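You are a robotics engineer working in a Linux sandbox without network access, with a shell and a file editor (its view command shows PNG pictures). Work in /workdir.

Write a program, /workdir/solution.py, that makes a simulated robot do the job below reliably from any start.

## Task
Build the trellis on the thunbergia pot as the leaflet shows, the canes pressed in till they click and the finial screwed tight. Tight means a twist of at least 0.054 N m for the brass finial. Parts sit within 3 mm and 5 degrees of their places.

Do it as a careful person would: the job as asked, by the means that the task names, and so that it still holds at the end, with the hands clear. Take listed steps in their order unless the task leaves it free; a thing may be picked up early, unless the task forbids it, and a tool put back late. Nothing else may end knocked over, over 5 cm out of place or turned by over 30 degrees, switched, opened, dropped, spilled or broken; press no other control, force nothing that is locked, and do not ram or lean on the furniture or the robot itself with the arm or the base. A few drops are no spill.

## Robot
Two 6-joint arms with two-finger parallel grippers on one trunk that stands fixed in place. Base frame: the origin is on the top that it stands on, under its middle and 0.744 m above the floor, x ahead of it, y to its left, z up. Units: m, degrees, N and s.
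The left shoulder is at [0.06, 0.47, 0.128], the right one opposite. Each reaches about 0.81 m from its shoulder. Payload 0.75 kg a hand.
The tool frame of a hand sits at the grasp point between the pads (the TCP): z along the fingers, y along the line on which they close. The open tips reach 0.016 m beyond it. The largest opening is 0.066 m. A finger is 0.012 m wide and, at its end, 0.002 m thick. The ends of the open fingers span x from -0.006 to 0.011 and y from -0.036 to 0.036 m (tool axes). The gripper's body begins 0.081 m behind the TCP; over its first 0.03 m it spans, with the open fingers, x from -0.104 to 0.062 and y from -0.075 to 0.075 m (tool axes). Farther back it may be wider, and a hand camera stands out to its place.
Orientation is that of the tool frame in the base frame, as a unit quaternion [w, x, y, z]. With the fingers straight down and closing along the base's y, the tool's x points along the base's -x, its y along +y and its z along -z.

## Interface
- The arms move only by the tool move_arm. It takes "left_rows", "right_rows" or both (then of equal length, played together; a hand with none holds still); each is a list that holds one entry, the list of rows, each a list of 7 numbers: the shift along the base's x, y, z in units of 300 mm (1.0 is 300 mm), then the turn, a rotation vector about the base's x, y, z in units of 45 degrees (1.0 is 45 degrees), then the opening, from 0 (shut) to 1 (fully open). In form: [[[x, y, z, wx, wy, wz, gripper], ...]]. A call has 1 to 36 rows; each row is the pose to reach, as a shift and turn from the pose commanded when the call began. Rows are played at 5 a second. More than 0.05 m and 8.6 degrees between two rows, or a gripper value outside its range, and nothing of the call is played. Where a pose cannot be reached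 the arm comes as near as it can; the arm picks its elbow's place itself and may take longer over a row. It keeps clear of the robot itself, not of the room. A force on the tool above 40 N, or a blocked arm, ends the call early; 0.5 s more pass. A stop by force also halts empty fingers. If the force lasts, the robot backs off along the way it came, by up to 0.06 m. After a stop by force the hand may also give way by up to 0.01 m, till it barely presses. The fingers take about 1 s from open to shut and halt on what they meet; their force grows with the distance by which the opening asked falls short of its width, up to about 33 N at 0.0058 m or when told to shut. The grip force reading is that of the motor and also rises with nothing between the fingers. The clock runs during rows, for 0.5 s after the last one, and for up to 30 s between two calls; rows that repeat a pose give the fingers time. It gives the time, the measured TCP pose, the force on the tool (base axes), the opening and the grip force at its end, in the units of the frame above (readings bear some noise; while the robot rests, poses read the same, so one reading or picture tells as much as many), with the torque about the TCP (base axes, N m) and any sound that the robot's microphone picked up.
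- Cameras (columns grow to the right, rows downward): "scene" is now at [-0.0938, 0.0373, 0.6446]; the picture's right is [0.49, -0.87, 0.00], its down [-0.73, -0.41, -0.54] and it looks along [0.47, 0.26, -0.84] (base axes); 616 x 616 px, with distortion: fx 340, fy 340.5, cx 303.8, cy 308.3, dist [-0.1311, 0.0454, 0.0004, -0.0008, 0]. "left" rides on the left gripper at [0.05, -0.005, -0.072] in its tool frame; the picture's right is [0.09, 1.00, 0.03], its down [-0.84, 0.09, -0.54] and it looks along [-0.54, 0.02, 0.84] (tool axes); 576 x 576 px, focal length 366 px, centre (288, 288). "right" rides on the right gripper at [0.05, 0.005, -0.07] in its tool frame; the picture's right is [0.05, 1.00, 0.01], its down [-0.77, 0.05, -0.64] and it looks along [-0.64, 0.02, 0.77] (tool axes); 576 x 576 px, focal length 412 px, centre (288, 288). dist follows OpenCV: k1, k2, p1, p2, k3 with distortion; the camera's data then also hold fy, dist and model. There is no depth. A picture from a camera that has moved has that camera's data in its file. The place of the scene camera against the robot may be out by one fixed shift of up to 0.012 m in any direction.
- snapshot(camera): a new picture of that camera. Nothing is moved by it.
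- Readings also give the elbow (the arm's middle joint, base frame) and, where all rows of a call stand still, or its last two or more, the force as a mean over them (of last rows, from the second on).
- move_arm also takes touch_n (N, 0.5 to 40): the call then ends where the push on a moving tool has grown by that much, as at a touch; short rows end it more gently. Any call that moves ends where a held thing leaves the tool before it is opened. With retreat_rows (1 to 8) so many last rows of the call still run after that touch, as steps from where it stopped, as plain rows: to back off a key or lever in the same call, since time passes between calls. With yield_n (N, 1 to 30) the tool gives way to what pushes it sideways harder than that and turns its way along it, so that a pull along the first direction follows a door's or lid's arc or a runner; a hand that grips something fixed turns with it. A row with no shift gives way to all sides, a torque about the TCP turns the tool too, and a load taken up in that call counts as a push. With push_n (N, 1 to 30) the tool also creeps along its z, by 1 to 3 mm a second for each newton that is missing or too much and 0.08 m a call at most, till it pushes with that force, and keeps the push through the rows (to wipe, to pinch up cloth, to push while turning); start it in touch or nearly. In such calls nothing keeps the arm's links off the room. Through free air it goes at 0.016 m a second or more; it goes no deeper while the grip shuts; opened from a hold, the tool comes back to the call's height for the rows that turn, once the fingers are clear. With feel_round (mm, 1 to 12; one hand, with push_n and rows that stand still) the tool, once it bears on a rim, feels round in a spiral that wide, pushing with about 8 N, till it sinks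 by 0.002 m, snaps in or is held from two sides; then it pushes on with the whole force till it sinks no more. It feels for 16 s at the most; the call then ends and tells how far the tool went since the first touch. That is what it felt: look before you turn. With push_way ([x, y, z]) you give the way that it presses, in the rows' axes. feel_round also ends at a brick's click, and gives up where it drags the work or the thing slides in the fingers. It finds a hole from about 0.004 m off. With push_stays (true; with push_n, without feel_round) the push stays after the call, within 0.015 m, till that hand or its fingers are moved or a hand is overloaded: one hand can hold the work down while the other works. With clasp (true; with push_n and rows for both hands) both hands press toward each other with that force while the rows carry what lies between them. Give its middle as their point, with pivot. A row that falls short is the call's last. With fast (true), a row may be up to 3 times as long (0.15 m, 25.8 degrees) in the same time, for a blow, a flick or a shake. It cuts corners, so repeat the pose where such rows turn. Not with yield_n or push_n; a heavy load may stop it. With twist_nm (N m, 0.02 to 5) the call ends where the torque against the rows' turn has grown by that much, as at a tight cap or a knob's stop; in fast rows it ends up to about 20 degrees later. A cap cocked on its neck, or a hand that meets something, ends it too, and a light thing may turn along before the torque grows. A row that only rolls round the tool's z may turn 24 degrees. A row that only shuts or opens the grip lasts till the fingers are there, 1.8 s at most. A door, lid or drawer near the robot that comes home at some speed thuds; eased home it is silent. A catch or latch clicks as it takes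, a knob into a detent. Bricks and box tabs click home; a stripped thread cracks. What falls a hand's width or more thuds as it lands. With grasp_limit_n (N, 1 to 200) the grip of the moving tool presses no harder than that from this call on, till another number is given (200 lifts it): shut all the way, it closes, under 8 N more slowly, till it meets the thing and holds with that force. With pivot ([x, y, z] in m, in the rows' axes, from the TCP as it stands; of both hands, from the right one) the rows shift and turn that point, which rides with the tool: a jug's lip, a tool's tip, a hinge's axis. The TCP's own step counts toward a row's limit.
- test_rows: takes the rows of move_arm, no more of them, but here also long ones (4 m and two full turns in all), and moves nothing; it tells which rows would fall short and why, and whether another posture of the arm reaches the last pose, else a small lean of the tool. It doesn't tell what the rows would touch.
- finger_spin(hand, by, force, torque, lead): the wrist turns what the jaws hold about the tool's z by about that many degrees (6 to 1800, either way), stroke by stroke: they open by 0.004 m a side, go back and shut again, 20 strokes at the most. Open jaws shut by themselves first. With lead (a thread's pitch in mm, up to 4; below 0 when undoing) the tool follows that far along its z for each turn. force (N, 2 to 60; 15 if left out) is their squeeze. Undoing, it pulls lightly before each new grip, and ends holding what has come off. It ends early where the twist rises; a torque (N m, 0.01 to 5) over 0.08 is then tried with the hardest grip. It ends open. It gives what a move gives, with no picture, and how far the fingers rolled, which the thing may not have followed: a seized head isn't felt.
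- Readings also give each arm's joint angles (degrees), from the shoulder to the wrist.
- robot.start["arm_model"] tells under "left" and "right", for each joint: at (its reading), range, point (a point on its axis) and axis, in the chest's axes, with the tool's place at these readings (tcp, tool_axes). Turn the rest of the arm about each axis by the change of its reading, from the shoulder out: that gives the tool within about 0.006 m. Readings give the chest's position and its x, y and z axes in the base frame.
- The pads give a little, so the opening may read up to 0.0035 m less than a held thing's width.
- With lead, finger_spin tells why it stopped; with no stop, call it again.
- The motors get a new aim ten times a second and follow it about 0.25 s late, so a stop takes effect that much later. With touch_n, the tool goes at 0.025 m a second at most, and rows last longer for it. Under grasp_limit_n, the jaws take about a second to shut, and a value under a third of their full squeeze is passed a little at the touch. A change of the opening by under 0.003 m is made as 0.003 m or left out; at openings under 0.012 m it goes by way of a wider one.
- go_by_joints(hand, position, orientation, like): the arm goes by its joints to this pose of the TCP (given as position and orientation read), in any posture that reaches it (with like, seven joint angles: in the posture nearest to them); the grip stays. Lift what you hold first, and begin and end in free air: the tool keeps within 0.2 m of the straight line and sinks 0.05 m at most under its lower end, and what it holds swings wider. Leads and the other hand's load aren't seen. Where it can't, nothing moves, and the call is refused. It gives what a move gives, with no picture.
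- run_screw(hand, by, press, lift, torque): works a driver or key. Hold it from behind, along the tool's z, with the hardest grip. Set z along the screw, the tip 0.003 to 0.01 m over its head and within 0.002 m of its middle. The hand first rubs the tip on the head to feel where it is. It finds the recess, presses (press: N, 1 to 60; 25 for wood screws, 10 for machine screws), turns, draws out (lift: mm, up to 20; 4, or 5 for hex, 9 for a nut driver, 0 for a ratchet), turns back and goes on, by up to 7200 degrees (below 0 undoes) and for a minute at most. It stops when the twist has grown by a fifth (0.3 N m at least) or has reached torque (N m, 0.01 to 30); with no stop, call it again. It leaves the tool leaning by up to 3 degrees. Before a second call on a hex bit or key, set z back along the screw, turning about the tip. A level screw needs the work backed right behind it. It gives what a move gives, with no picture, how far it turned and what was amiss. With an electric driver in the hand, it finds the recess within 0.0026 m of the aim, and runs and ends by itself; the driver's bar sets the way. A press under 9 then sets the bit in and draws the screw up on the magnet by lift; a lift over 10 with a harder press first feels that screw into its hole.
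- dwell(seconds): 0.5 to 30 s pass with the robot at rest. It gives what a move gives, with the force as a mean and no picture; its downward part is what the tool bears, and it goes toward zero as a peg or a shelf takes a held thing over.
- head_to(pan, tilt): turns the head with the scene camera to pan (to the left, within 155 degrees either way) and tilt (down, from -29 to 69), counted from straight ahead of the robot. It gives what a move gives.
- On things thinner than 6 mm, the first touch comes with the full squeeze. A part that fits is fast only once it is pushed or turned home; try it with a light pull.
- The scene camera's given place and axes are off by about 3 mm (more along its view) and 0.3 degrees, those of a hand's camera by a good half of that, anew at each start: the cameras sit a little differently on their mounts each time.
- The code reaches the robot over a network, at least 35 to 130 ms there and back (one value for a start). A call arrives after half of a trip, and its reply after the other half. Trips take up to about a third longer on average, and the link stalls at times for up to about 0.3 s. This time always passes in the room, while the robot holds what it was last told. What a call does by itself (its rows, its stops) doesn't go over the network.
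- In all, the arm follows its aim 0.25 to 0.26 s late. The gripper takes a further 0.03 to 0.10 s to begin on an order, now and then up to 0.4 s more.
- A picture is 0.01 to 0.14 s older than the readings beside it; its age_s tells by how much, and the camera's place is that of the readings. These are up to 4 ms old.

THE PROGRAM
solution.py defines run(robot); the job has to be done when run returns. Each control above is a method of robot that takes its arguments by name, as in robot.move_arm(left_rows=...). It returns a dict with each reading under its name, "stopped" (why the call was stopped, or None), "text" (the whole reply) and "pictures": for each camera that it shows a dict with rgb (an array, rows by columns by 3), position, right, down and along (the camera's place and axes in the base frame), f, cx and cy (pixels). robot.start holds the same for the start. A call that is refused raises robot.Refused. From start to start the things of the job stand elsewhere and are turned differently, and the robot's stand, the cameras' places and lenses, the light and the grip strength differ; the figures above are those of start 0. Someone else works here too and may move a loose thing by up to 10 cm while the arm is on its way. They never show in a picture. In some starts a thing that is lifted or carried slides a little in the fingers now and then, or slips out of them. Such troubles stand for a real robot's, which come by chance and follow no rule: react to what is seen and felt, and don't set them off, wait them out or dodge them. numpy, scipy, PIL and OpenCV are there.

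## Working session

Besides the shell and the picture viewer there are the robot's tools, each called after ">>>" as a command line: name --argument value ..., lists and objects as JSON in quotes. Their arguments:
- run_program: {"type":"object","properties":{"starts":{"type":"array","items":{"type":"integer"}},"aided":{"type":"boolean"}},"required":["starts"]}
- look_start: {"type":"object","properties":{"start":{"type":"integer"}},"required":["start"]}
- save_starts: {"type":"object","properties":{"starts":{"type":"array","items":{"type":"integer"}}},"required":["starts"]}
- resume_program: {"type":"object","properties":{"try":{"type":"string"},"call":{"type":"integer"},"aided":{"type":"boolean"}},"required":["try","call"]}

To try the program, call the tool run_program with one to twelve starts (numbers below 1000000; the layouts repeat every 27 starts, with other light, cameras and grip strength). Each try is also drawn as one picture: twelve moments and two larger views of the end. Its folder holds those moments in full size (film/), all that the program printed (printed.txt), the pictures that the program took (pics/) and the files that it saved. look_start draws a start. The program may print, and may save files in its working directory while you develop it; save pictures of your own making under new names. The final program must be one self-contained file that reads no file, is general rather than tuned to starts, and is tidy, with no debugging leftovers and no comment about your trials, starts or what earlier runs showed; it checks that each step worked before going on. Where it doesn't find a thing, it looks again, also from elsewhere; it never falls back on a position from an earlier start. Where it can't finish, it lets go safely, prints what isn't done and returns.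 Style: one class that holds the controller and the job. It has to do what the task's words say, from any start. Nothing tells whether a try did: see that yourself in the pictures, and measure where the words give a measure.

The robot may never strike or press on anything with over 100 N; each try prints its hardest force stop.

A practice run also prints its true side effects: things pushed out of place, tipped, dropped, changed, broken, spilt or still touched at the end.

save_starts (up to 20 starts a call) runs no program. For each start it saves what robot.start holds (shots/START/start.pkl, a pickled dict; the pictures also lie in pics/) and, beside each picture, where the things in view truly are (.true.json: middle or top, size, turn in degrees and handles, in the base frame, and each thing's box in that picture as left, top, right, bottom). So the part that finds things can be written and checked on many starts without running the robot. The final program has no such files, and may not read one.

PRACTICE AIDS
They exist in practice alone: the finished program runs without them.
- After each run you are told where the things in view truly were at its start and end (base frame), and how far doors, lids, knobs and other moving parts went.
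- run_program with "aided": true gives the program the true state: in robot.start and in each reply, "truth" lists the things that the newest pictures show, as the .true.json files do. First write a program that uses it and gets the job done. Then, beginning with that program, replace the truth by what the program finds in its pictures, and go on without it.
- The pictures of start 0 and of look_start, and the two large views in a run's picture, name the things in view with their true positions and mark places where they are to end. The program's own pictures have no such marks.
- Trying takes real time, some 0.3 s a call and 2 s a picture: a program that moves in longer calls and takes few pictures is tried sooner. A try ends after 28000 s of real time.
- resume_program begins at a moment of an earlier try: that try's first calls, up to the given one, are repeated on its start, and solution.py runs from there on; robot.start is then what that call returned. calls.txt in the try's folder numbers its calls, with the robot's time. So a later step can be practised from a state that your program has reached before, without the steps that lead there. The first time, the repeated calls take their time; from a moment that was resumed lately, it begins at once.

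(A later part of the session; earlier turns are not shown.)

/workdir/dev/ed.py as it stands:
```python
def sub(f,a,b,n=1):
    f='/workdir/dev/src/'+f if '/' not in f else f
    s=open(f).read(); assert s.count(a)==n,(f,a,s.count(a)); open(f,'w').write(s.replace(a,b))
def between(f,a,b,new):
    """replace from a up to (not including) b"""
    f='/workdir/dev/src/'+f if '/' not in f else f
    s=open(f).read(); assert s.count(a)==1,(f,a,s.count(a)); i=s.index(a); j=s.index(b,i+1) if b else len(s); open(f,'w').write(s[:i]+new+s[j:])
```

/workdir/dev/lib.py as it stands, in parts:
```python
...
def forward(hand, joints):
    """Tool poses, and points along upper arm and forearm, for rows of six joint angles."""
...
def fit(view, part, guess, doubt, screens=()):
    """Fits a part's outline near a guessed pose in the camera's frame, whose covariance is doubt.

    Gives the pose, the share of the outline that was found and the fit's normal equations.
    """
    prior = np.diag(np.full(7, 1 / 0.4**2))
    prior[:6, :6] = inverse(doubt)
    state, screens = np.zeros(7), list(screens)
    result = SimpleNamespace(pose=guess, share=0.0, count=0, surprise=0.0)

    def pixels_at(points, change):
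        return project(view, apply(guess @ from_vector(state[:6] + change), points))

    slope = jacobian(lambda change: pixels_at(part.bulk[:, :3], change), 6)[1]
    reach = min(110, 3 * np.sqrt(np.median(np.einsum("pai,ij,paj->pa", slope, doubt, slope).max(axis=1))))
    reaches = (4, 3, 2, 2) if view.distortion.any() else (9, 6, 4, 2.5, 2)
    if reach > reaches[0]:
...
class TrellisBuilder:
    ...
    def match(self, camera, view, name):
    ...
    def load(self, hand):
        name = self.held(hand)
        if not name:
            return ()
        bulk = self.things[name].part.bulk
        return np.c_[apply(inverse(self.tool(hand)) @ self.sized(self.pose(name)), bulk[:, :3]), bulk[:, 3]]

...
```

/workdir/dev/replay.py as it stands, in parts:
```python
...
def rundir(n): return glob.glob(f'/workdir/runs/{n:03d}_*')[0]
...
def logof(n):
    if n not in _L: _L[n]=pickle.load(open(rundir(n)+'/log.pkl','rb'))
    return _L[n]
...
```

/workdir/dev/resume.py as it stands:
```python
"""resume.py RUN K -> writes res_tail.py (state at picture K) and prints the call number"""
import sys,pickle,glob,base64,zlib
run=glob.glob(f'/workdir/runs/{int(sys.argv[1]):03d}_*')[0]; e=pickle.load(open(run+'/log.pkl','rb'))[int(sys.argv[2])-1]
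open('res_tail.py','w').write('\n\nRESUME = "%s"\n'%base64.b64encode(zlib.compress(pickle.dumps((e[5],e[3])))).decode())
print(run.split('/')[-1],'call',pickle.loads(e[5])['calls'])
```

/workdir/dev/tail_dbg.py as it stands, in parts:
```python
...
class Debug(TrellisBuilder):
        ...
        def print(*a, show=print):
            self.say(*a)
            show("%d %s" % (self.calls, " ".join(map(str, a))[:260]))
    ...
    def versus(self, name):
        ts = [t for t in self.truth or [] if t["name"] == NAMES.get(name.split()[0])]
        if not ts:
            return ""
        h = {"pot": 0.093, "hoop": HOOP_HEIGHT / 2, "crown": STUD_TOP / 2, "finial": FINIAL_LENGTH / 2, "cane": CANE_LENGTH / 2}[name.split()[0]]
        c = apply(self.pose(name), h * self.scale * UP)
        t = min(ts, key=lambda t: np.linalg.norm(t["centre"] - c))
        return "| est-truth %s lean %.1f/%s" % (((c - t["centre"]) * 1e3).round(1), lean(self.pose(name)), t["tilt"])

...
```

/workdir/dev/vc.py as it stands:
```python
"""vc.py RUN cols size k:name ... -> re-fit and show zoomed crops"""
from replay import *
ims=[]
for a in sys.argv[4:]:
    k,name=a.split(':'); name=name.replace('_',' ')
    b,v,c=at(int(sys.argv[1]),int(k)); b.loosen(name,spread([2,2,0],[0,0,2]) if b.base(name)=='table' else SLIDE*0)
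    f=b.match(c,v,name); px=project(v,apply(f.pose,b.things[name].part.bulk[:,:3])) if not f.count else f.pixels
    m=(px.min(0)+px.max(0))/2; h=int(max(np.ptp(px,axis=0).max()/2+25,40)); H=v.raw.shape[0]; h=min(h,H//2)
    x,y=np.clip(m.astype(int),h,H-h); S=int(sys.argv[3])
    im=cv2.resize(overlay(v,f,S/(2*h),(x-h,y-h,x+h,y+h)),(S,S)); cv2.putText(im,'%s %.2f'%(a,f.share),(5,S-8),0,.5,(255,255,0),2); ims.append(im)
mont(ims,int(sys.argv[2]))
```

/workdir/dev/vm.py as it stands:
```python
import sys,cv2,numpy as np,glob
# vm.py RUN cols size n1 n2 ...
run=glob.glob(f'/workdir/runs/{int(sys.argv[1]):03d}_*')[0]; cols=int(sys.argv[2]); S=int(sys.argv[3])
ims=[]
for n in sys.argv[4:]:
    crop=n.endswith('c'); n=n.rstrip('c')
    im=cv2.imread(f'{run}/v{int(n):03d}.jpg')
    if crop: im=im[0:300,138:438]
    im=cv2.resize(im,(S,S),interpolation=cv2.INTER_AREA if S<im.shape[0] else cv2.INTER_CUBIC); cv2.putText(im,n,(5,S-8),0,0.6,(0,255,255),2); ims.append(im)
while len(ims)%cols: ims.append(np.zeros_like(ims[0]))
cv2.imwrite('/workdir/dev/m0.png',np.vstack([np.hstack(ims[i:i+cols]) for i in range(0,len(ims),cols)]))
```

```bash
cd /workdir/dev && cat > tr.py <<'EOF'
"""tr.py RUN_START a-b [a-b..] : trace lines by call number, compact;  tr.py RUN_START : setbacks"""
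import sys,re,glob
run,st=sys.argv[1].split('_'); L=open(f'/workdir/runs/{int(run):03d}_start{st}/trace.txt').read().split('\n')
def short(l):
    l=re.sub(r'^\s*(\d+)\s+[\d.]+\s+',r'\1 ',l); l=re.sub(r'\s+',' ',l).replace('[ ','[').replace(' ]',']').replace('share ','').replace('surprise','s').replace('est-truth','e').replace('moved ','').replace('-0. ','0 ').replace('. ',' ').replace('.]',']')
    return l.replace(' ok','').replace('left','L').replace('right','R').replace('call move_arm ','')[:330]
for r in sys.argv[2:]:
    a,b=map(int,r.split('-'))
    for l in L:
        m=re.match(r'\s*(\d+)\s',l)
        if m and a<=int(m[1])<=b and not ('scene' in l and ' ok ' in l and 'find' not in l): print(short(l))
    print('--')
EOF
sed -i "s|^run=glob.glob(f'/workdir/runs/{int(sys.argv\[1\]):03d}_\*')\[0\]|_r=sys.argv[1].split('_'); run=glob.glob('/workdir/runs/%03d_*%s'%(int(_r[0]),'start'+_r[1] if _r[1:] else ''))[0]|" vm.py resume.py
sed -i "s|^def rundir(n): .*|def rundir(n): r=str(n).split('_'); return glob.glob('/workdir/runs/%03d_*%s'%(int(r[0]),'start'+r[1] if r[1:] else ''))[0]|" replay.py; sed -i 's/at(int(sys.argv\[1\])/at(sys.argv[1]/' vc.py
python3 tr.py 25_12 1-56 108-122 183-191
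```

```text
3 travel R [272 -141 209] tilt 30 q [44 -4 104 28 67 -69]
6 v002 R pot 0.94 n 281 s 3.0 [1 -9.2 -9.5 -1.4 -1 3.2] | e [-0.5 -0.2 2.6] lean 0.1/0
6 travel R [142 -72 149] tilt 45 q [97 1 117 -53 55 93]
8 v003 R pot 0.85 n 241 s 1.0 [2.4 -2.6 -0.9 0.1 0.3 -0.5] | e [0.2 1.3 0.9] lean 0.1/0
8 travel R [181 -121 200] tilt 30 q [75 -15 117 -11 50 17]
10 v004 R pot 0.92 n 288 s 0.2 [-0.8 -0.2 -0.3 0 0.1 0] | e [0.5 1.6 1] lean 0.1/0
10 travel R [349 -213 117] tilt 0 q [42 9 100 -1 72 24]
12 v005 R cane 4 0.99 n 84 s 1.2 [-1.3 2.7 1.4 -0.1 0 0.3] | e [2.1 2.5 0.6] lean 0.4/0
13 settle [-1.9 0.5 -0.7]
15 v006 R cane 4 0.96 n 122 s 0.7 [-0.3 -0.3 0.9 0 -0.1 0.3] | e [2 3 1.4] lean 0.3/0
16 settle [0.2 -0.5 -1.9]
17 opening 0.0 -> 10.4 33.2
19 v007 R cane 4 0.91 n 78 s 0.1 [0.1 0.3 0.3 0 -0.2 0.1] | e [2.4 2.8 1.4] lean 0.4/0
19 travel R [301 20 174] tilt 1 q [64 45 31 -1 105 -147]
22 offset cane 4 3.8 37.9 3.3
22 offset cane 4 3.8 37.9 3.3
22 v008 R cane 4 0.98 n 59 s 0.3 [0 0.1 -1.8 0.3 -0.6 0.2] | e [0.1 1 -1.3] lean 3.9/3
22 v008 R pot 0.91 n 109 s 2.0 [-2.9 -2.2 -3 0 0 0] | e [0.2 0.8 2.4] lean 0.2/0
23 {} | R hand out of reach, approached as far as the arm can: row 1 (row 1: the arm is stretched; short by 0.008 m and 1.0 degrees) F [0.1, -0.9, 0.6] op 0.0104
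23 settle
23 Setback with the first cane in the pot: the R arm fell short of its aim
23 RECOVER
27 travel R [305 17 176] tilt 1 q [63 46 28 0 106 78]
30 offset cane 4 1.1 30.0 1.5
30 offset cane 4 1.1 30.0 1.5
30 v010 R cane 4 0.92 n 83 s 0.9 [-0.3 -0.1 1.3 -0.1 0.3 0.1] | e [-1.8 1.4 4.4] lean 1.4/2
30 v010 R pot 0.92 n 87 s 0.7 [-0.1 0.6 0.7 0 0.1 0.2] | e [0.6 1.4 2.4] lean 0.2/0
32 settle [-0.9 0 -7] [0.9 0.2 0]
33 offset cane 4 1.1 29.7 0.3
33 offset cane 4 1.1 29.7 0.3
33 v011 R cane 4 0.92 n 81 s 0.5 [0.3 0 0.2 0 -0.1 0.2] | e [-0.4 1.5 4] lean 0.5/0
33 v011 R pot 0.93 n 79 s 0.1 [0 0 0.2 0 0 0] | e [0.6 1.4 2.4] lean 0.2/0
39 settle [-0.8 -0.8 0.1] [-0.8 -0.8 3.5] [-0.9 -0.8 0.4] [1.8 1.7 2.1] [-0.6 -1.3 -1.5] [-0.2 -0.3 0.2]
41 {'push_n': 10} | F [2.2, 3.4, 12.2] op 0.0104
42 v012 R pot 0.95 n 56 s 0.2 [0.3 0.4 0.4 0 -0.1 -0.1] | e [-0.4 1.4 2.4] lean 0.2/0
42 offset cane 4 2.9 15.5 2.1
42 v012 R cane 4 0.98 n 86 s 2.4 [0.2 -0.6 -0.2 -0.6 -0.1 0] | e [-0.8 1.4 3.4] lean 1.6/1
42 offset cane 4 2.3 15.3 1.5
42 Setback with the first cane in the pot: the cane 4 didn't go in
42 RECOVER
46 travel R [305 19 175] tilt 1 q [63 47 27 0 107 48]
49 offset cane 4 1.2 29.6 1.2
49 offset cane 4 1.2 29.6 1.2
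49 v014 R cane 4 0.97 n 86 s 4.7 [-0.5 0.2 -0.9 0.3 0.1 0] | e [-0.7 0.6 5] lean 0.8/1
49 v014 R pot 0.96 n 92 s 0.3 [0.1 0 0.1 0.1 0 0.2] | e [-0.3 1.1 2.6] lean 0.2/0
51 settle [1.2 -0.1 -7.1] [-0.2 0.6 -0.8]
52 offset cane 4 0.6 28.8 0.2
52 offset cane 4 0.6 28.8 0.2
52 v015 R cane 4 0.93 n 85 s 0.4 [0.1 0.1 -0.2 0.1 0 -0] | e [-0.8 0.9 3.9] lean 0.4/0
52 v015 R pot 0.94 n 90 s 0.1 [0 -0.1 -0.1 0 0 0] | e [-0.4 1 2.6] lean 0.2/0
--
109 v028 R cane 1 0.99 n 124 s 0.4 [-0.1 0.1 0.2 0.1 0 0.6] | e [0 0.6 1.9] lean 0.5/0
110 settle [-0.6 0.7 0.9]
111 opening 0.0 -> 10.1 32.7
113 v029 R cane 1 0.95 n 73 s 0.7 [0.6 -0.1 -0.4 -0.2 -0.4 0.3] | e [-0.1 0.2 1.7] lean 1.0/1
113 travel R [187 -43 177] tilt 0 q [73 17 77 -1 86 43]
117 offset cane 1 1.6 37.7 1.8
117 offset cane 1 1.6 37.7 1.8
117 v030 R cane 1 0.95 n 60 s 1.5 [-0.2 0.2 0.1 0.5 0.2 0.1] | e [-0.9 0 2.3] lean 1.6/1
117 v030 R pot FAIL 0.14 n 16 s 1.2 [0 0 0 0 0 -0] | e [-16.7 9 2.4] lean 0.2/0
117 Setback with the third cane in the pot: the pot doesn't show where it was
117 RECOVER
120 v031 scene pot FAIL 0.34 n 97 s 3.3 [0 0 0 0 0 -0] | e [-16.7 9 2.4] lean 0.2/0
120 v031 scene find pot table merit 0.94 n 268 [255 -21 -7] | e [-0.1 0.5 2.4] lean 0.1/0
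120 travel R [199 -53 177] tilt 1 q [72 16 78 -1 86 -138]
--
185 settle [0.9 -1.1 0.9] [0.8 -1.2 1] [-0.8 1.7 -1.5] [0.2 -1.1 0.4]
186 opening 0.0 -> 20.9 32.8
188 v049 L hoop 0.88 n 190 s 0.8 [0.6 0.9 1.2 0.3 -0.4 0.3] | e [-1.1 1 0.8] lean 0.4/0
188 travel L [232 40 199] tilt 0 q [68 21 67 2 91 95]
190 {} | L hand out of reach, approached as far as the arm can: row 8 (row 8: joint 5 at its end (1 is at the shoulder); short by 0.009 m and 3.0 degrees) F [0.8, 0.1, -0.5] op 0.0209
190 Setback with the hoop on the canes: the L arm fell short of its aim
190 RECOVER
--
```

```bash
cd /workdir/dev && cat > mv.py <<'EOF'
"""mv.py RUN_START [names]: when things truly moved"""
import sys,pickle,numpy as np
run,st=sys.argv[1].split('_'); L=pickle.load(open(f'/workdir/runs/{int(run):03d}_start{st}/log.pkl','rb')); last={}
for e in L:
    for t in e[4] or []:
        if any(k in t['name'] for k in sys.argv[2:] or ('pot','block','leaflet')):
            v=np.r_[np.array(t['centre'])*1e3,t.get('yaw',t.get('turn',0)),t['tilt']].round().astype(int); c=pickle.loads(e[5])['calls']
            if t['name'] in last and abs(v-last[t['name']][0]).max()>1: print(t['name'],'calls %d-%d v%d'%(last[t['name']][1],c,e[0]),v-last[t['name']][0]); last[t['name']]=[v,c]
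            last.setdefault(t['name'],[v,c])[1]=c
EOF
python3 - <<'EOF'
from ed import *
sub('/workdir/dev/tr.py',"and not ('scene' in l","and ' offset ' not in l and not ('scene' in l")
EOF
for s in 12 24 5 20; do echo $s; python3 mv.py 25_$s; done; python3 tr.py 25_12 52-106
```

```text
12
thunbergia pot calls 96-106 v27 [17 -8  0 -1  0]
thunbergia pot calls 296-305 v78 [-2  0  0 -1  0]
thunbergia pot calls 329-338 v86 [  6 -26   0 -20   0]
thunbergia pot calls 432-435 v113 [ -1 -16   0  13   0]
thunbergia pot calls 456-463 v120 [   2    5    0 -324    0]
24
thunbergia pot calls 159-166 v38 [-3  0  0 -5  0]
thunbergia pot calls 313-328 v76 [-7  2  0  6  0]
5
thunbergia pot calls 135-143 v35 [ 2 -1  0 -1  0]
cane block calls 451-454 v104 [-2  9  0  4  0]
cane block calls 454-462 v105 [-1  6  0 -1  0]
20
52 v015 R cane 4 0.93 n 85 s 0.4 [0.1 0.1 -0.2 0.1 0 -0] | e [-0.8 0.9 3.9] lean 0.4/0
52 v015 R pot 0.94 n 90 s 0.1 [0 -0.1 -0.1 0 0 0] | e [-0.4 1 2.6] lean 0.2/0
57 settle [-0.9 0.3 1.2] [-0.2 -2.2 2.5] [0.4 -0.2 3.2] [-0.2 1 -1.4] [0 0.2 -1.5]
59 {'push_n': 10} | F [1.0, 5.1, 10.7] op 0.0104
60 v016 R pot 0.97 n 67 s 0.1 [0.6 0.2 -0.2 0 -0.1 -0.2] | e [-0.4 1 2.6] lean 0.2/0
60 v016 R cane 4 1.00 n 69 s 1.3 [-1.7 -0.9 0.1 -0.8 1.7 0.2] | e [-1.5 1 4.1] lean 1.1/1
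61 opening 19.5 -> 19.4 0.1
63 v017 R pot 0.98 n 87 s 0.2 [0.2 0.3 0.1 0.1 0 0] | e [-0.4 1.1 2.6] lean 0.2/0
63 v017 R cane 4 0.95 n 88 s 0.2 [-0.2 0 -1 -0.3 0.2 -0] | e [-0.5 0.5 3.1] lean 0.2/0
63 travel R [304 21 187] tilt 10 q [65 35 48 -4 89 17]
65 v018 R cane 4 0.99 n 98 s 0.1 [0.1 -0.1 0.2 -0.1 -0.1 0.2] | e [-0.6 0.5 3.3] lean 0.2/0
66 opening 0.0 -> 0.0 23.9
67 settle [-0.6 -0.1 0]
69 {'push_n': 28} | heard: snap F [0.9, 0.5, 29.9] op 0.0
70 STEP the second cane in the pot
70 travel R [295 -186 119] tilt 1 q [51 6 105 -2 71 108]
73 v019 R cane 5 0.99 n 97 s 1.6 [-1.3 1.3 0.7 0.7 0.4 0.5] | e [0.3 0.8 2.2] lean 0.1/0
74 settle [-0.1 0.4 1.6]
76 v020 R cane 5 0.98 n 123 s 0.7 [0 0.5 0.2 0.1 0 -0.1] | e [0.3 1 2.3] lean 0.0/0
77 settle [0.4 0.5 -1.1]
78 opening 0.0 -> 10.4 33.3
80 v021 R cane 5 0.95 n 82 s 1.4 [-0.7 -0.3 1.6 -1.1 0.4 0] | e [-0.6 2.1 3.7] lean 1.2/1
80 travel R [214 41 174] tilt 1 q [73 39 42 -1 98 132]
83 v022 R cane 5 1.00 n 59 s 0.3 [0.4 -0.5 -2 -0.2 -0.3 -0.3] | e [-0.6 2 2.7] lean 1.1/0
83 v022 R pot 0.89 n 103 s 0.8 [-0.3 0.3 0.1 0 0 -0.5] | e [-0.6 1.2 2.5] lean 0.2/0
85 settle [-0.1 -1.1 -4] [0.6 -0.7 -2.7]
86 v023 R cane 5 0.98 n 57 s 0.6 [0.3 -0.3 -0.2 -0.1 -0.1 0.2] | e [-0.7 1.6 2.7] lean 0.5/1
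86 v023 R pot 0.90 n 105 s 0.4 [0.1 0 -0.1 0.1 0 -0] | e [-0.5 1.1 2.5] lean 0.2/0
88 settle [0.1 0.2 3.9] [-0.5 0.2 0.8]
90 {'push_n': 10} | F [-1.2, 0.1, 9.5] op 0.0104
91 v024 R pot 0.84 n 72 s 0.0 [-0.1 0.3 -0.1 0.1 0 -0] | e [-0.5 1.1 2.5] lean 0.2/0
91 v024 R cane 5 1.00 n 42 s 0.2 [0.2 -0.3 0.3 0.1 0 -0] | e [-0.4 1.3 2.4] lean 0.8/1
92 opening 19.5 -> 19.4 0.1
94 v025 R pot 0.90 n 92 s 0.2 [0 0.2 0 0.1 0 -0.1] | e [-0.6 1.1 2.5] lean 0.2/0
94 v025 R cane 5 0.99 n 83 s 0.3 [-0.2 0.1 1.6 0 0.1 0.1] | e [-0.7 1.3 4] lean 0.2/0
94 travel R [213 43 187] tilt 0 q [73 42 33 -1 105 146]
96 v026 R cane 5 0.99 n 77 s 0.4 [0.1 -0.3 0.4 -0.1 0 -0] | e [-0.7 1.4 4.2] lean 0.2/0
97 opening 0.0 -> 0.0 24.2
100 settle [0.2 -0.6 -2.5] [-0.6 1.3 2.1] [-0.1 -0.1 0.2]
102 {'push_n': 28} | heard: snap F [1.2, 1.3, 31.2] op 0.0
103 STEP the third cane in the pot
103 travel R [265 -233 119] tilt 1 q [50 -4 116 -2 69 -58]
106 v027 R cane 1 1.00 n 93 s 1.5 [-0.4 1.1 0 0.7 0.1 0.4] | e [0.1 0.6 1.8] lean 0.6/0
--
```

```bash
cd /workdir/dev && sed -n '100,106p' ../runs/025_start12/calls.txt | cut -c1-250; python3 tr.py 25_12 327-338; python3 tr.py 25_24 158-166 311-328;  python3 tr.py 25_5 135-143; cat > t36.py <<'EOF'
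from replay import *
for r in ('25_12','25_24'):
  M=pickle.load(open(rundir(r)+'/moves.pkl','rb'))
  for i,m in enumerate(M):
    if not m[2].any() and len(m[4])==2:
        f=lambda q:(forward(m[0],q)[0][0][:3,3]*1e3).round()
        print(r,i,m[0],'before push',f(M[i-1][5]),'after',f(m[1]),'want',f(m[4][-1]),'got',f(m[5]),'next',[f(q).tolist() for q in M[i+1][4]][:1],np.degrees(m[1][2]).round())
EOF
python3 t36.py
```

```text
100 179.4 s move_arm
101 180.8 s move_arm
102 184.4 s move_arm
103 185.9 s move_arm
104 191.7 s move_arm
105 195.3 s move_arm
106 195.4 s snapshot
327 v084 R pot 1.00 n 31 s 0.2 [-0.5 -0.3 -0.1 0 0.1 0] | e [0.6 1.7 1] lean 0.2/0
327 v084 R hoop 0.91 n 181 s 2.9 [0.6 0.1 0 0 0.1 -0.3] | e [-0.7 2.2 -0.8] lean 0.2/0
327 v084 R cane 2 0.97 n 111 s 0.9 [0.9 0 -0.1 -0.3 -0.7 -0] | e [-0.6 2.1 1.4] lean 0.6/0
327 travel R [318 10 275] tilt 20 q [60 29 42 4 91 -17]
329 v085 R cane 2 0.98 n 108 s 0.4 [-0.1 -0.2 0.4 0 0.1 0.1] | e [-0.7 2 1.6] lean 0.6/0
330 opening 0.0 -> 0.0 23.7
331 settle [0 -0.2 -0.5]
333 {'push_n': 28} | heard: snap F [2.5, 4.3, 31.5] op 0.0
334 STEP the crown on the canes
334 travel L [436 214 88] tilt 30 q [21 22 92 34 68 -102]
338 v086 L crown 0.94 n 625 s 1.4 [0.8 -0.7 -0.7 -0.3 -0.1 0.3] | e [-0.7 1.4 0.5] lean 0.1/0
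--
159 v037 L cane 6 0.94 n 78 s 0.8 [0.4 0.3 0.3 -0.1 0.1 0.1] | e [3.4 -6.5 0.3] lean 0.9/0
160 opening 0.0 -> 0.0 25.8
161 settle [0 -0.2 0.6]
163 {'push_n': 28} | heard: snap F [0.0, 1.0, 30.6] op 0.0
164 STEP the hoop on the canes
164 travel L [249 172 65] tilt 0 q [58 7 115 -4 60 -127]
166 v038 L hoop 0.88 n 215 s 1.2 [1.7 -0.1 -0.6 0.1 -0.1 -0.2] | e [6.2 -5.1 -0.1] lean 0.0/0
--
311 v074 L pot 0.94 n 75 s 0.3 [-0.3 0.6 -0.1 0.1 0 0.1] | e [3.2 -6.6 -0.4] lean 0.3/0
311 v074 L hoop 0.89 n 289 s 0.6 [0.2 0.1 0.1 0 0 -0] | e [3.2 -7 -0.9] lean 0.4/0
311 v074 L cane 4 0.95 n 86 s 0.3 [-0.1 0.1 -0.8 0.9 -0.2 -0] | e [4.2 -7.2 -1.4] lean 0.5/0
311 travel L [419 129 263] tilt 0 q [44 36 30 -4 116 131]
313 v075 L cane 4 0.95 n 78 s 1.7 [-0.4 0 0.4 -0.2 0.3 -0] | e [4.2 -7.4 -0.9] lean 0.3/0
314 opening 0.0 -> 0.0 25.8
322 settle [0.3 0.8 1.5] [0.7 0.2 -2.6] [-1 -1.1 0] [-0.3 2.1 -1.8] [1 0.4 2.1] [0.6 0 3.3] [-0.7 -1.7 0.6] [-1 0.1 -0.4]
324 {'push_n': 28} | heard: snap F [3.5, -2.8, 31.8] op 0.0
325 STEP the fourth cane in the hoop
325 travel L [226 63 102] tilt 15 q [75 19 91 -20 72 92]
328 v076 L find cane 7 table merit 0.82 n 91 [312 97 -2] | e [2.5 -6.2 0.4] lean 90.0/90
328 travel L [232 52 54] tilt 30 q [80 31 85 -33 79 117]
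--
135 v034 L cane 6 0.90 n 92 s 1.4 [0.2 -0.4 0.1 -0.1 -0.2 -0] | e [7.5 1.6 2.2] lean 0.5/1
135 v034 L pot 0.93 n 195 s 0.4 [0.3 0.2 0.1 0 0 0] | e [8.4 2.4 2.4] lean 0.4/0
140 settle [-0.6 0.8 0.2] [0.2 -2.1 0.3] [0 -0.1 4.5] [0.4 1 -2.9] [-0.4 0 1.8]
142 {'push_n': 10} | heard: snap F [-1.7, 2.1, 11.4] op 0.0104
143 v035 L pot 0.94 n 119 s 1.1 [1.2 -0.4 0 0 0 0.4] | e [7.4 3.3 2.3] lean 0.4/0
143 v035 L cane 6 0.99 n 81 s 0.5 [0 0.5 0.1 0.6 0 -0] | e [7.2 3.6 1.6] lean 0.4/0
--
25_12 38 right before push [305.  19. 164.] after [307.  21. 163.] want [307.  21. 183.] got [305.  19. 163.] next [[305.0, 19.0, 193.0]] 63.0
25_12 56 right before push [215.  41. 163.] after [215.  41. 161.] want [215.  41. 181.] got [215.  40. 161.] next [[215.0, 40.0, 191.0]] 54.0
25_12 79 right before push [202. -52. 163.] after [202. -51. 162.] want [202. -51. 182.] got [201. -54. 167.] next [[201.0, -54.0, 197.0]] 82.0
25_12 134 right before push [231.  36. 253.] after [231.  33. 252.] want [231.  33. 272.] got [231.  34. 252.] next [[231.0, 34.0, 282.0]] 67.0
25_12 162 right before push [294. -84. 252.] after [292. -89. 250.] want [292. -89. 271.] got [292. -89. 251.] next [[292.0, -89.0, 281.0]] 67.0
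25_12 178 right before push [319.   7. 254.] after [318.   4. 252.] want [318.   5. 272.] got [318.   5. 252.] next [[344.0, -172.0, 311.0]] 64.0
25_24 33 left before push [444.  48. 158.] after [448.  44. 156.] want [449.  44. 176.] got [443.  49. 156.] next [[360.0, 154.0, 406.0]] 67.0
25_24 55 left before push [420. 136. 161.] after [420. 137. 155.] want [420. 137. 175.] got [417. 140. 158.] next [[326.0, 230.0, 409.0]] 70.0
25_24 97 left before push [356.  25. 155.] after [357.  25. 154.] want [357.  25. 174.] got [357.  25. 154.] next [[357.0, 25.0, 184.0]] 53.0
25_24 131 left before push [349.  28. 238.] after [346.  28. 236.] want [347.  28. 256.] got [346.  28. 237.] next [[346.0, 28.0, 267.0]] 66.0
25_24 163 left before push [433.  45. 245.] after [433.  47. 242.] want [434.  47. 262.] got [432.  48. 242.] next [[432.0, 48.0, 272.0]] 65.0
25_24 188 left before push [421. 137. 241.] after [419. 142. 240.] want [419. 141. 260.] got [420. 141. 240.] next [[253.0, 312.0, 510.0]] 54.0
```

```bash
cd /workdir/dev && cat > t36.py <<'EOF'
from replay import *
for r in ('25_12','25_5'):
  M=pickle.load(open(rundir(r)+'/moves.pkl','rb')); L=logof(r)
  T=open(rundir(r)+'/trace.txt').read().split('\n'); pc=[int(l.split()[0])+1 for l in T if 'push_n' in l and ': 28' not in l and ': 30' not in l]
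  S=[e for e in L if pickle.loads(e[5])['calls'] in pc]
  for e in S:
    h=e[1]; p=np.array(e[3][h+'_position']); f=lambda q:(forward(h,q)[0][0][:3,3]*1e3).round(1)
    c=[(np.linalg.norm(f(m[1])-p*1e3),i) for i,m in enumerate(M) if m[0]==h and not m[2].any() and len(m[4])>2]; i=min(c)[1]; m=M[i]
    print(r,e[0],h,'before push',f(M[i-1][5])-p*1e3,'after opening',f(m[1])-p*1e3,'want',f(m[4][-1])-p*1e3,'got',f(m[5])-p*1e3)
EOF
python3 t36.py; python3 tr.py 25_12 378-412 428-436
```

```text
25_12 12 right before push [0.4 0.6 0. ] after opening [0. 0. 0.] want [ 0.   0.1 30. ] got [ 0.2  0.6 21.5]
25_12 16 right before push [0.5 0.9 0.3] after opening [-0.1 -0.4 -3.9] want [-0.1 -1.3 41.1] got [ 0.1 -1.  38.1]
25_12 24 right before push [ 0.1 -0.6  3.3] after opening [-0.1 -0.7 -3.4] want [-0.1 -1.9 41.6] got [ 0.6 -1.2 28.3]
25_12 34 right before push [-0.9 -0.5  3.3] after opening [ 0.1 -0.6 -2.6] want [-0.1 -0.6 42.4] got [-0.6 -2.2 32.6]
25_12 42 right before push [ 0.2 -0.3  5.6] after opening [ 0.2 -0.8 -3.8] want [ 0.1 -0.7 41.2] got [ 0.2 -0.7 29.1]
25_12 53 left before push [ 0.3 -0.1  2.9] after opening [0.1 0.  0. ] want [-0.2  1.7 44.9] got [-1.   1.3 33.4]
25_12 60 right before push [0.4 1.8 1.7] after opening [-1.3 -1.4 -3.7] want [ -5.6 -16.7  38.5] got [ -5.  -14.9  33.1]
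25_12 68 right before push [ 0.5 -1.8  2.8] after opening [ 0.2 -0.3 -3.5] want [ -1.2 -15.3  39. ] got [  0.1 -15.7  29. ]
25_12 75 right before push [0.8 1.6 2.2] after opening [-0.7 -1.4 -2.1] want [-1.9 -3.  42.9] got [-0.9 -1.2 35.6]
25_12 83 right before push [1.2 1.7 1.8] after opening [-0.7 -1.1 -4.1] want [ -5.9 -15.6  38.2] got [ -5.2 -13.8  32.1]
25_12 93 left before push [ 1.  -4.4 -1.9] after opening [-0.4  0.7 -3.8] want [-18.5  15.6  34.4] got [-16.8  14.1  25. ]
25_12 108 right before push [0.  0.  0.1] after opening [-0.3  0.1 -0.1] want [-17.8 -18.9  36.8] got [-19.5 -19.9  33.3]
25_5 12 right before push [  0.8  -0.5 -13.2] after opening [ -0.8  -1.5 -17.1] want [  6.2 -15.7  24.9] got [  7.4 -14.7  12.8]
25_5 16 right before push [ 0.3 -0.7 -0.1] after opening [-1.3 -1.7 -4. ] want [  5.7 -15.9  38. ] got [  6.9 -14.9  25.9]
25_5 27 left before push [0.5 1.8 2.5] after opening [ 0.5  1.  -5.2] want [ 9.6 11.7 37.5] got [ 9.3 12.5 30.1]
25_5 35 left before push [-0.4  0.6  3.6] after opening [-0.1  1.  -2.5] want [-11.1   9.6  40.1] got [-10.7  10.   33.8]
25_5 42 right before push [-0.5 -0.7  4.2] after opening [-0.5 -0.4 -3.2] want [-1.2  0.5 41.8] got [-0.1 -0.3 29.3]
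25_5 49 left before push [-0.5  0.2  3. ] after opening [-0.4  0.4 -4.6] want [-0.2  0.2 40.4] got [ 0.9 -0.6 29.6]
25_5 56 right before push [0.9 2.2 3.5] after opening [-1.1 -0.4 -2.8] want [-18.5 -15.2  35.8] got [-18.1 -14.9  27.2]
25_5 64 left before push [ 0.  -1.4  2.6] after opening [-0.9  1.5 -3.1] want [-16.2   8.4  38.6] got [-16.4   7.9  30.1]
25_5 76 right before push [1.  1.6 3.4] after opening [ 0.2 -1.5 -4.9] want [ -7.8 -23.1  33.6] got [ -6.3 -22.3  30. ]
25_5 85 left before push [-0.7  1.9  1.3] after opening [-0.5  1.2 -7.2] want [ 4.3 33.  24.1] got [ 5.5 32.5 14.3]
25_5 94 left before push [ 0.8 -2.3  0.7] after opening [-0.5  1.6 -2.2] want [-2.7 10.9 41.7] got [-1.7  8.9 30.9]
25_5 102 right before push [-47.4  47.4 -60. ] after opening [-48.2  44.3 -68.3] want [-56.2  22.7 -29.8] got [-54.7  23.5 -33.4]
379 v097 R finial 0.87 n 131 s 3.4 [0.6 0.2 0.6 0.5 0 0.1] | e [-1.3 0.8 1] lean 89.9/90
380 settle [0.1 0.7 -0.4]
381 opening 0.0 -> 22.0 33.1
383 v098 R finial 0.74 n 67 s 0.6 [0.6 0.1 2.3 -0.3 -2.8 0.4] | e [-3.7 0.9 1.2] lean 87.0/90
383 travel R [266 -54 331] tilt 39 q [51 5 72 31 79 124]
387 v099 R finial FAIL 0.41 n 35 s 0.9 [0 0 0 0 0 -0] | e [-1 1 4.3] lean 1.8/5
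387 v099 R finial FAIL 0.39 n 36 s 0.6 [0 0 0 0 0 -0] | e [-1 1 4.3] lean 1.8/5
387 Setback with the finial on the crown: the finial doesn't show in the R hand
387 RECOVER
392 travel R [256 -47 331] tilt 39 q [80 14 61 -39 94 -113]
395 v101 R finial FAIL 0.33 n 44 s 47.3 [0 0 0 0 0 0] | e [-1.2 1.3 4.2] lean 1.4/4
395 v101 R finial FAIL 0.33 n 45 s 30.2 [0 0 0 0 0 0] | e [-1.2 1.3 4.2] lean 1.4/4
395 Setback with the finial on the crown: the finial doesn't show in the R hand
395 RECOVER
400 travel R [268 -52 331] tilt 39 q [48 20 51 39 103 102]
402 v103 R finial 0.57 n 59 s 1.4 [0.8 0.9 0.7 -0.9 -2.4 2.5] | e [-2.1 1.4 5.3] lean 1.6/2
402 v103 R crown 0.95 n 373 s 1.2 [-0.5 -0.7 -0.5 0 0 0.5] | e [-1.2 2.1 0.1] lean 0.1/0
403 settle [0 -0.5 -2.1]
404 v104 R finial FAIL 0.43 n 53 s 11.2 [0 0 0 0 0 -0] | e [-3.2 0.7 5.2] lean 0.5/2
404 v104 R finial FAIL 0.37 n 40 s 3.9 [0 0 0 0 0 -0] | e [-3.2 0.7 5.2] lean 0.5/2
404 Setback with the finial on the crown: the finial doesn't show in the R hand
404 RECOVER
407 travel R [259 -53 331] tilt 37 q [72 0 78 -18 70 -151]
410 v106 R finial 0.67 n 58 s 3.9 [-1 -2 -3.3 -1.8 2.5 -2.6] | e [-0.5 1.7 2.4] lean 5.1/3
410 v106 R crown 0.96 n 410 s 1.3 [-0.1 -1.1 -0.3 -0.1 0 0.5] | e [-0.9 2.2 0.1] lean 0.2/0
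--
429 v111 R finial 0.99 n 135 s 2.2 [0.1 0.2 0 0.4 -0.4 -0.5] | e [-1.2 1.1 1.3] lean 0.8/0
430 settle [-0.1 0.4 -0.3]
431 call finger_spin {'hand': 'R', 'by': 360, 'force': 20, 'lead': 1.0, 'torque': 0.075} STOPPED the twist at the wrist rose to the torque asked for | fingers rolled: 36.0 / strokes: 2 F [0.9, 2.0, 1.7] op 0.036
432 v112 R finial 0.99 n 143 s 0.8 [0.4 0.1 -0.1 0 -0.3 -0] | e [-2.1 1.3 1.3] lean 1.0/0
432 v112 R crown 0.92 n 384 s 1.7 [-0.4 0.3 0.2 0.2 0.2 -0.1] | e [-1.1 2.1 -0.1] lean 0.1/0
433 settle [0.7 0.4 -2.1]
434 call finger_spin {'hand': 'R', 'by': 360, 'force': 20, 'lead': 1.0, 'torque': 0.075} STOPPED the grip shut on nothing | fingers rolled: 222.0 / strokes: 5 F [-1.8, -1.9, -0.3] op 0.0107
435 v113 R finial FAIL 0.00 n 0 s 0.0 [0 0 0 0 0 -0] | e [-9 20.4 -1] lean 1.1/3
435 v113 R crown FAIL 0.14 n 47 s 11.4 [0 0 0 0 0 0] | e [-6.1 20.1 -3.1] lean 0.1/3
435 Setback with the finial on the crown: the crown doesn't show where it was
435 RECOVER
436 opening 36.4 -> 36.5 0.0
--
```

```bash
cd /workdir/dev && python3 tr.py 25_5 432-480; python3 vc.py 25_12 4 380 98:finial 99:finial 101:finial 104:finial; cp m0.png m1.png; python3 vm.py 25_5 4 380 102 103 104 106; python3 -c "
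import cv2,numpy as np; cv2.imwrite('m0.png',np.vstack([cv2.imread('m1.png'),cv2.imread('m0.png')]))"
```

```text
433 v099 R finial 0.84 n 74 s 2.2 [0 -0.2 3.9 0.3 -5.4 -0.3] | e [5 3.2 6.1] lean 84.5/90
433 travel R [282 53 335] tilt 47 q [58 23 51 29 74 132]
437 v100 R finial 0.75 n 70 s 1.6 [-1.7 0.2 4.4 0.5 0.1 0.1] | e [6.2 1.3 11.3] lean 2.2/11
437 v100 R crown 0.95 n 337 s 5.8 [0.8 1.5 1.3 -0.3 0.3 -0.3] | e [6 3.4 4] lean 0.4/0
438 settle [0.8 -0.1 -1.5]
439 v101 R finial 0.76 n 68 s 0.2 [0 0.1 -0.1 0 0 0.1] | e [6.4 -0.5 10.2] lean 0.7/10
439 v101 R crown 0.95 n 345 s 1.4 [0 0.4 -0.2 -0.1 0.1 -0] | e [5.9 3.6 4.1] lean 0.4/0
444 settle [0.9 0.1 1.6] [-1.3 -0.4 0.8] [0.9 0 1.3] [0.8 0.4 0.4] [0.5 -0.5 0.2]
446 {'push_n': 4} | F [3.5, 4.9, 7.2] op 0.0222
447 v102 R crown 0.96 n 380 s 3.6 [-1.1 1.4 0.7 -0.5 -0.3 -0.4] | e [7.8 3.6 3.1] lean 0.4/1
447 v102 R finial FAIL 0.53 n 46 s 1.2 [0 0 0 0 0 0] | e [8 1.7 10.7] lean 1.1/1
447 Setback with the finial on the crown: the finial didn't go in
447 RECOVER
451 travel R [242 -292 54] tilt 43 q [18 6 132 34 73 -142]
454 v104 R finial 0.67 n 66 s 2.5 [-1.8 -0.4 1.6 0.2 6.3 -0.9] | e [11.8 -3 8.2] lean 96.6/109
456 settle [-1.3 -1.4 1.9] [-0.4 0.3 1.4]
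458 {'push_n': 4} | F [-0.3, -0.7, 2.2] op 0.0199
459 opening 31.7 -> 29.6 0.0
460 travel R [273 -314 121] tilt 0 q [38 -13 127 -5 69 -114]
462 v105 R find finial table merit 0.81 n 47 [236 -286 7] | e [7.7 2.9 2.2] lean 90.0/129
462 travel R [273 -319 49] tilt 48 q [11 14 125 30 81 -149]
464 v106 R finial 0.60 n 57 s 0.5 [0.3 0 -0.5 1.3 0 -0] | e [7.1 2.9 2.2] lean 90.0/129
465 settle [-0.1 1 0.8]
467 v107 R finial 0.56 n 79 s 0.4 [-0.2 0 0.4 0.4 0 0] | e [7.4 2.6 2.2] lean 90.0/129
468 settle [0.6 0.2 0.9]
469 opening 0.0 -> 22.4 25.9
471 v108 R finial FAIL 0.49 n 48 s 13.3 [0 0 0 0 0 0] | e [7 2.9 2.7] lean 90.1/129
471 v108 R finial FAIL 0.51 n 48 s 7.4 [0 0 0 0 0 0] | e [7 2.9 2.7] lean 90.1/129
471 Setback with the finial on the crown: the finial doesn't show in the R hand
471 RECOVER
475 v109 scene block FAIL 0.27 n 36 s 1.2 [0 0 0 0 0 0] 
475 v109 scene find block table merit 0.99 n 134 [216 -150 -5] 
475 travel R [274 57 342] tilt 42 q [77 23 48 -26 75 -150]
478 v110 R finial 0.62 n 53 s 2.8 [6.2 1.4 -10.4 1.6 -1.3 1.3] | e [10.8 9 -4.6] lean 1.1/41
478 v110 R crown FAIL 0.04 n 16 s 5.0 [0 0 0 0 0 -0] | e [28.8 22.2 -23.9] lean 0.4/41
478 Setback with the finial on the crown: the crown doesn't show where it was
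478 RECOVER
--
```

View /workdir/dev/m0.png

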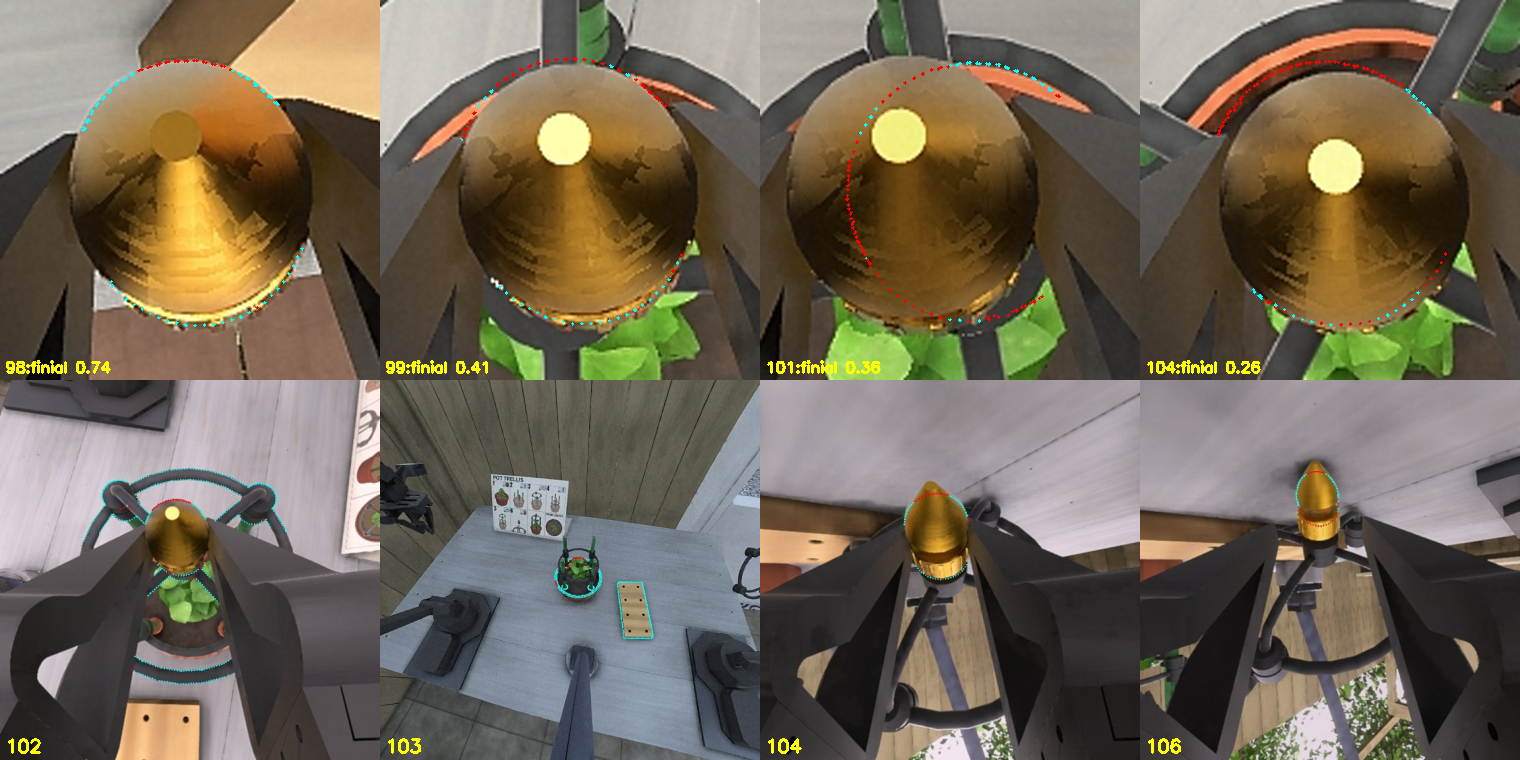

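```bash
cd /workdir/dev
python3 tr.py 25_24 5-8 232-256 293-295 328-356 | cut -c1-150; python3 tr.py 25_5 5-6 289-304 | cut -c1-170; python3 tr.py 25_20 149-153 | cut -c1-150
```

```text
7 v002 L pot FAIL 0.43 n 138 s 9.0 [0 0 0 0 0 0] | e [6.7 3.7 0.8] lean 0.0/0
7 Setback with the first cane in the pot: the pot doesn't show where it was
7 RECOVER
8 opening 66.0 -> 65.9 0.1
--
233 v055 L cane 7 0.87 n 131 s 1.5 [0.7 0.4 0.1 0 -0.2 0.8] | e [4.3 -5.6 -0.6] lean 1.6/0
234 settle [0.2 -0.6 0.6]
235 opening 0.0 -> 9.9 33.4
237 v056 L cane 7 0.73 n 99 s 1.3 [-0.6 0.3 -1 0.4 0.3 0.3] | e [4 -5.5 -0.9] lean 1.6/1
237 travel L [434 36 257] tilt 29 q [44 29 48 13 80 -39]
238 {} STOPPED stopped in row 6 (L hand): the held thing L the tool; the commanded pose is now the measured one | F [0.5, 0.1, -1.9] op 0.0
238 Setback with the second cane in the hoop: the cane 7 slipped out of the L hand
238 RECOVER
239 opening 8.0 -> 8.0 0.0
243 v057 scene find cane 7 hoop no merit 0.00 n 6 [434 37 145] 
243 v057 scene find cane 7 block no merit 0.00 n 6 [153 -21 -2] 
243 v057 scene find cane 7 block no merit 0.00 n 7 [127 29 -2] 
243 v057 scene find cane 7 block no merit 0.00 n 5 [100 79 -2] 
243 v057 scene find cane 7 block no merit 0.00 n 5 [176 55 -2] 
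243 v057 scene find cane 7 block no merit 0.00 n 6 [150 105 -2] 
243 v057 scene find cane 7 block no merit 0.00 n 6 [124 155 -2] 
243 v057 scene find cane 7 table merit 0.98 n 47 [241 52 -2] | e [2.7 -4.9 0.3] lean 90.0/90
243 travel L [49 128 109] tilt 30 q [109 6 111 -34 76 116]
246 v058 L cane 3 0.95 n 109 s 0.8 [-0.5 0.2 0 0.3 0.1 1.3] | e [3.3 -3.9 -0.4] lean 0.7/0
247 settle [-0.4 0.2 -1.5]
249 v059 L cane 3 0.97 n 151 s 1.1 [0 -0.2 -0.3 0 0.3 0] | e [3.5 -4.1 -0.7] lean 0.6/0
252 settle [-0.7 0.9 -1.6] [0.8 -1 1.1] [-0.4 -0.2 -0.1]
253 opening 0.0 -> 9.6 33.0
255 v060 L cane 3 0.90 n 122 s 0.6 [0.4 0.4 -0.8 0.2 -0.2 -0.1] | e [3.5 -4.6 -1.5] lean 0.7/0
255 travel L [435 36 257] tilt 30 q [56 29 49 -21 79 32]
--
295 v069 L cane 4 0.93 n 77 s 0.4 [-0.1 0.1 0.2 0.2 0 0.1] | e [7.1 -2 2.9] lean 2.6/3
295 v069 L pot FAIL 0.12 n 19 s 3.1 [0 0 0 0 0 -0] | e [3.1 -6.3 -0.1] lean 0.3/0
295 v069 L hoop FAIL 0.10 n 30 s 1.1 [0 0 0 0 0 -0] | e [3.1 -7.1 -0.6] lean 0.4/0
295 Setback with the third cane in the hoop: the hoop doesn't show where it was
295 RECOVER
--
328 v076 L find cane 7 table merit 0.82 n 91 [312 97 -2] | e [2.5 -6.2 0.4] lean 90.0/90
328 travel L [232 52 54] tilt 30 q [80 31 85 -33 79 117]
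330 v077 L cane 7 0.89 n 101 s 0.4 [-0.2 0.2 0.7 -0.2 0.1 -0] | e [2 -6.8 0.4] lean 90.1/90
332 settle [-0.5 2.4 -2] [0.4 -1.5 1.8]
334 v078 L cane 7 0.60 n 84 s 0.9 [0.3 0.2 -0.2 0 0.2 -0] | e [2.3 -6.7 0.1] lean 90.2/90
336 settle [0.5 -2 -0.1] [0.1 -0.1 2.2]
337 opening 0.0 -> 9.9 33.1
339 v079 L cane 7 0.85 n 76 s 5.8 [16.2 -2.4 -0.3 -1.9 -11.6 -0.2] | e [2.9 -6.5 -1.3] lean 78.6/78
339 travel L [336 125 259] tilt 48 q [33 4 92 44 77 90]
342 v080 L cane 7 0.56 n 44 s 1.6 [-10 -0.1 -3.1 -0.1 5.9 -0] | e [8.4 9.1 -3.3] lean 6.9/23
342 v080 L pot 0.90 n 55 s 23.9 [-7.6 -2.7 -0.1 -0.2 0.6 0] | e [8.3 -7.6 -0.2] lean 0.3/0
342 v080 L hoop 0.60 n 121 s 7.0 [0.6 -0.8 0.1 0.2 0.1 0] | e [8.9 -8.3 -1] lean 0.3/0
343 settle [-0.4 0.8 1.9]
344 v081 L cane 7 0.57 n 47 s 1.0 [-2.1 -0.9 -0.3 -0.9 1.6 0.2] | e [11.6 7.9 -6] lean 2.3/29
344 v081 L pot 0.62 n 25 s 0.1 [0 -0.1 0 0 0 -0.1] | e [8 -8 -0.6] lean 0.3/0
344 v081 L hoop 0.61 n 114 s 3.6 [0.3 -0.5 0 0.1 0 0.1] | e [8.7 -8.4 -1.1] lean 0.3/0
350 settle [-1.2 -0.5 -2] [2.4 0.1 0.2] [-3 -0.1 1.8] [-0.8 -0.3 -1.5] [1.1 0.3 1.3] [-0.8 0.4 0.5]
352 {'push_n': 10} | F [1.7, -1.1, 2.8] op 0.0099
353 v082 L pot 0.71 n 36 s 14.9 [-1.5 -0.1 0.1 -0.1 0.3 2.6] | e [7.7 -8.3 -0.7] lean 0.3/0
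353 v082 L hoop FAIL 0.33 n 84 s 2.6 [0 0 0 0 0 0] | e [11.5 -7.6 -11.1] lean 0.3/13
353 v082 L cane 7 0.61 n 46 s 8.1 [-2.5 -0.9 -3.5 -0.5 3.6 -0.3] | e [12.8 11.7 -12.2] lean 3.7/36
354 {} | heard: thud F [0.2, 0.5, 1.3] op 0.0189
354 opening 19.1 -> 18.9 0.0
356 v083 L pot 0.69 n 59 s 5.6 [-2.7 -0.4 -0.2 0 0.2 0] | e [7.1 -8.1 -0.7] lean 0.3/0
356 v083 L hoop 0.63 n 135 s 1.6 [-0.2 -0.2 0.1 0.2 0 0] | e [7 -8.4 -1.1] lean 0.2/0
356 v083 L cane 7 FAIL 0.07 n 8 s 9.0 [0 0 0 0 0 -0] | e [-75.9 -27 0.1] lean 0.2/0
356 Setback with the fourth cane in the hoop: the cane 7 doesn't show where it was
356 RECOVER
--
6 v002 R pot FAIL 0.40 n 125 s 4.7 [0 0 0 0 0 -0] | e [0.9 11.7 3.4] lean 0.1/0
6 Setback with the first cane in the pot: the pot doesn't show where it was
6 RECOVER
--
289 settle [0.4 2 -1.3] [0.3 -0.8 -0.2]
290 opening 0.0 -> 10.4 26.1
292 v069 L cane 4 0.75 n 117 s 1.1 [0.6 -0.3 -1 -0.2 -0.3 -0.1] | e [9.7 1.9 2.1] lean 0.3/0
292 travel L [229 102 270] tilt 30 q [80 1 87 -30 84 71]
293 {} STOPPED stopped in row 21 (L hand): the held thing L the tool; the commanded pose is now the measured one | heard: thud F [-0.5, -1.5, 1.6] op 0.0
293 Setback with the third cane in the hoop: the cane 4 slipped out of the L hand
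293 RECOVER
294 opening 8.0 -> 8.0 0.0
297 v070 scene find cane 4 hoop no merit 0.00 n 4 [229 103 154] 
297 v070 scene find cane 4 block no merit 0.00 n 6 [317 -180 -0] 
297 v070 scene find cane 4 block no merit 0.00 n 5 [258 -189 -0] 
297 v070 scene find cane 4 block no merit 0.00 n 6 [141 -207 -1] 
297 v070 scene find cane 4 block no merit 0.00 n 5 [308 -122 -0] 
297 v070 scene find cane 4 block no merit 0.00 n 6 [249 -131 -0] 
297 v070 scene find cane 4 block no merit 0.00 n 5 [191 -140 -1] 
297 v070 scene find cane 4 block no merit 0.00 n 5 [132 -149 -1] 
297 v070 scene find cane 4 table merit 0.94 n 45 [193 192 0] | e [7.7 2.9 3.2] lean 90.0/90
297 travel R [177 -186 115] tilt 31 q [87 2 116 -33 78 124]
300 v071 R cane 2 0.89 n 97 s 2.6 [-1.9 1.9 -0.2 0.6 0.3 -1.4] | e [7.4 3 2.4] lean 0.3/0
302 settle [1.1 0.1 5.4] [0.2 -0.3 -2.7]
304 v072 R cane 2 0.76 n 107 s 2.2 [0 -0.2 -0.5 0 0.5 0.2] | e [7.8 3 2.2] lean 0.1/0
--
149 v037 L hoop FAIL 0.03 n 7 s 11.6 [0 0 0 0 0 -0] | e [71.6 -40 -1.1] lean 0.1/0
149 Setback with the hoop on the canes: the hoop doesn't show where it was
149 RECOVER
150 opening 42.0 -> 42.0 0.1
153 v038 scene hoop FAIL 0.05 n 13 s 2.3 [0 0 0 0 0 -0] | e [71.6 -40.1 -1.1] lean 0.1/0
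153 v038 scene find hoop pot no merit 0.23 n 68 [353 87 140] 
153 v038 scene find hoop table merit 0.88 n 219 [297 573 -6] | e [-0.3 -3.1 -1.1] lean 0.0/0
153 travel L [366 588 68] tilt 0 q [-20 2 120 -3 58 77]
--
```

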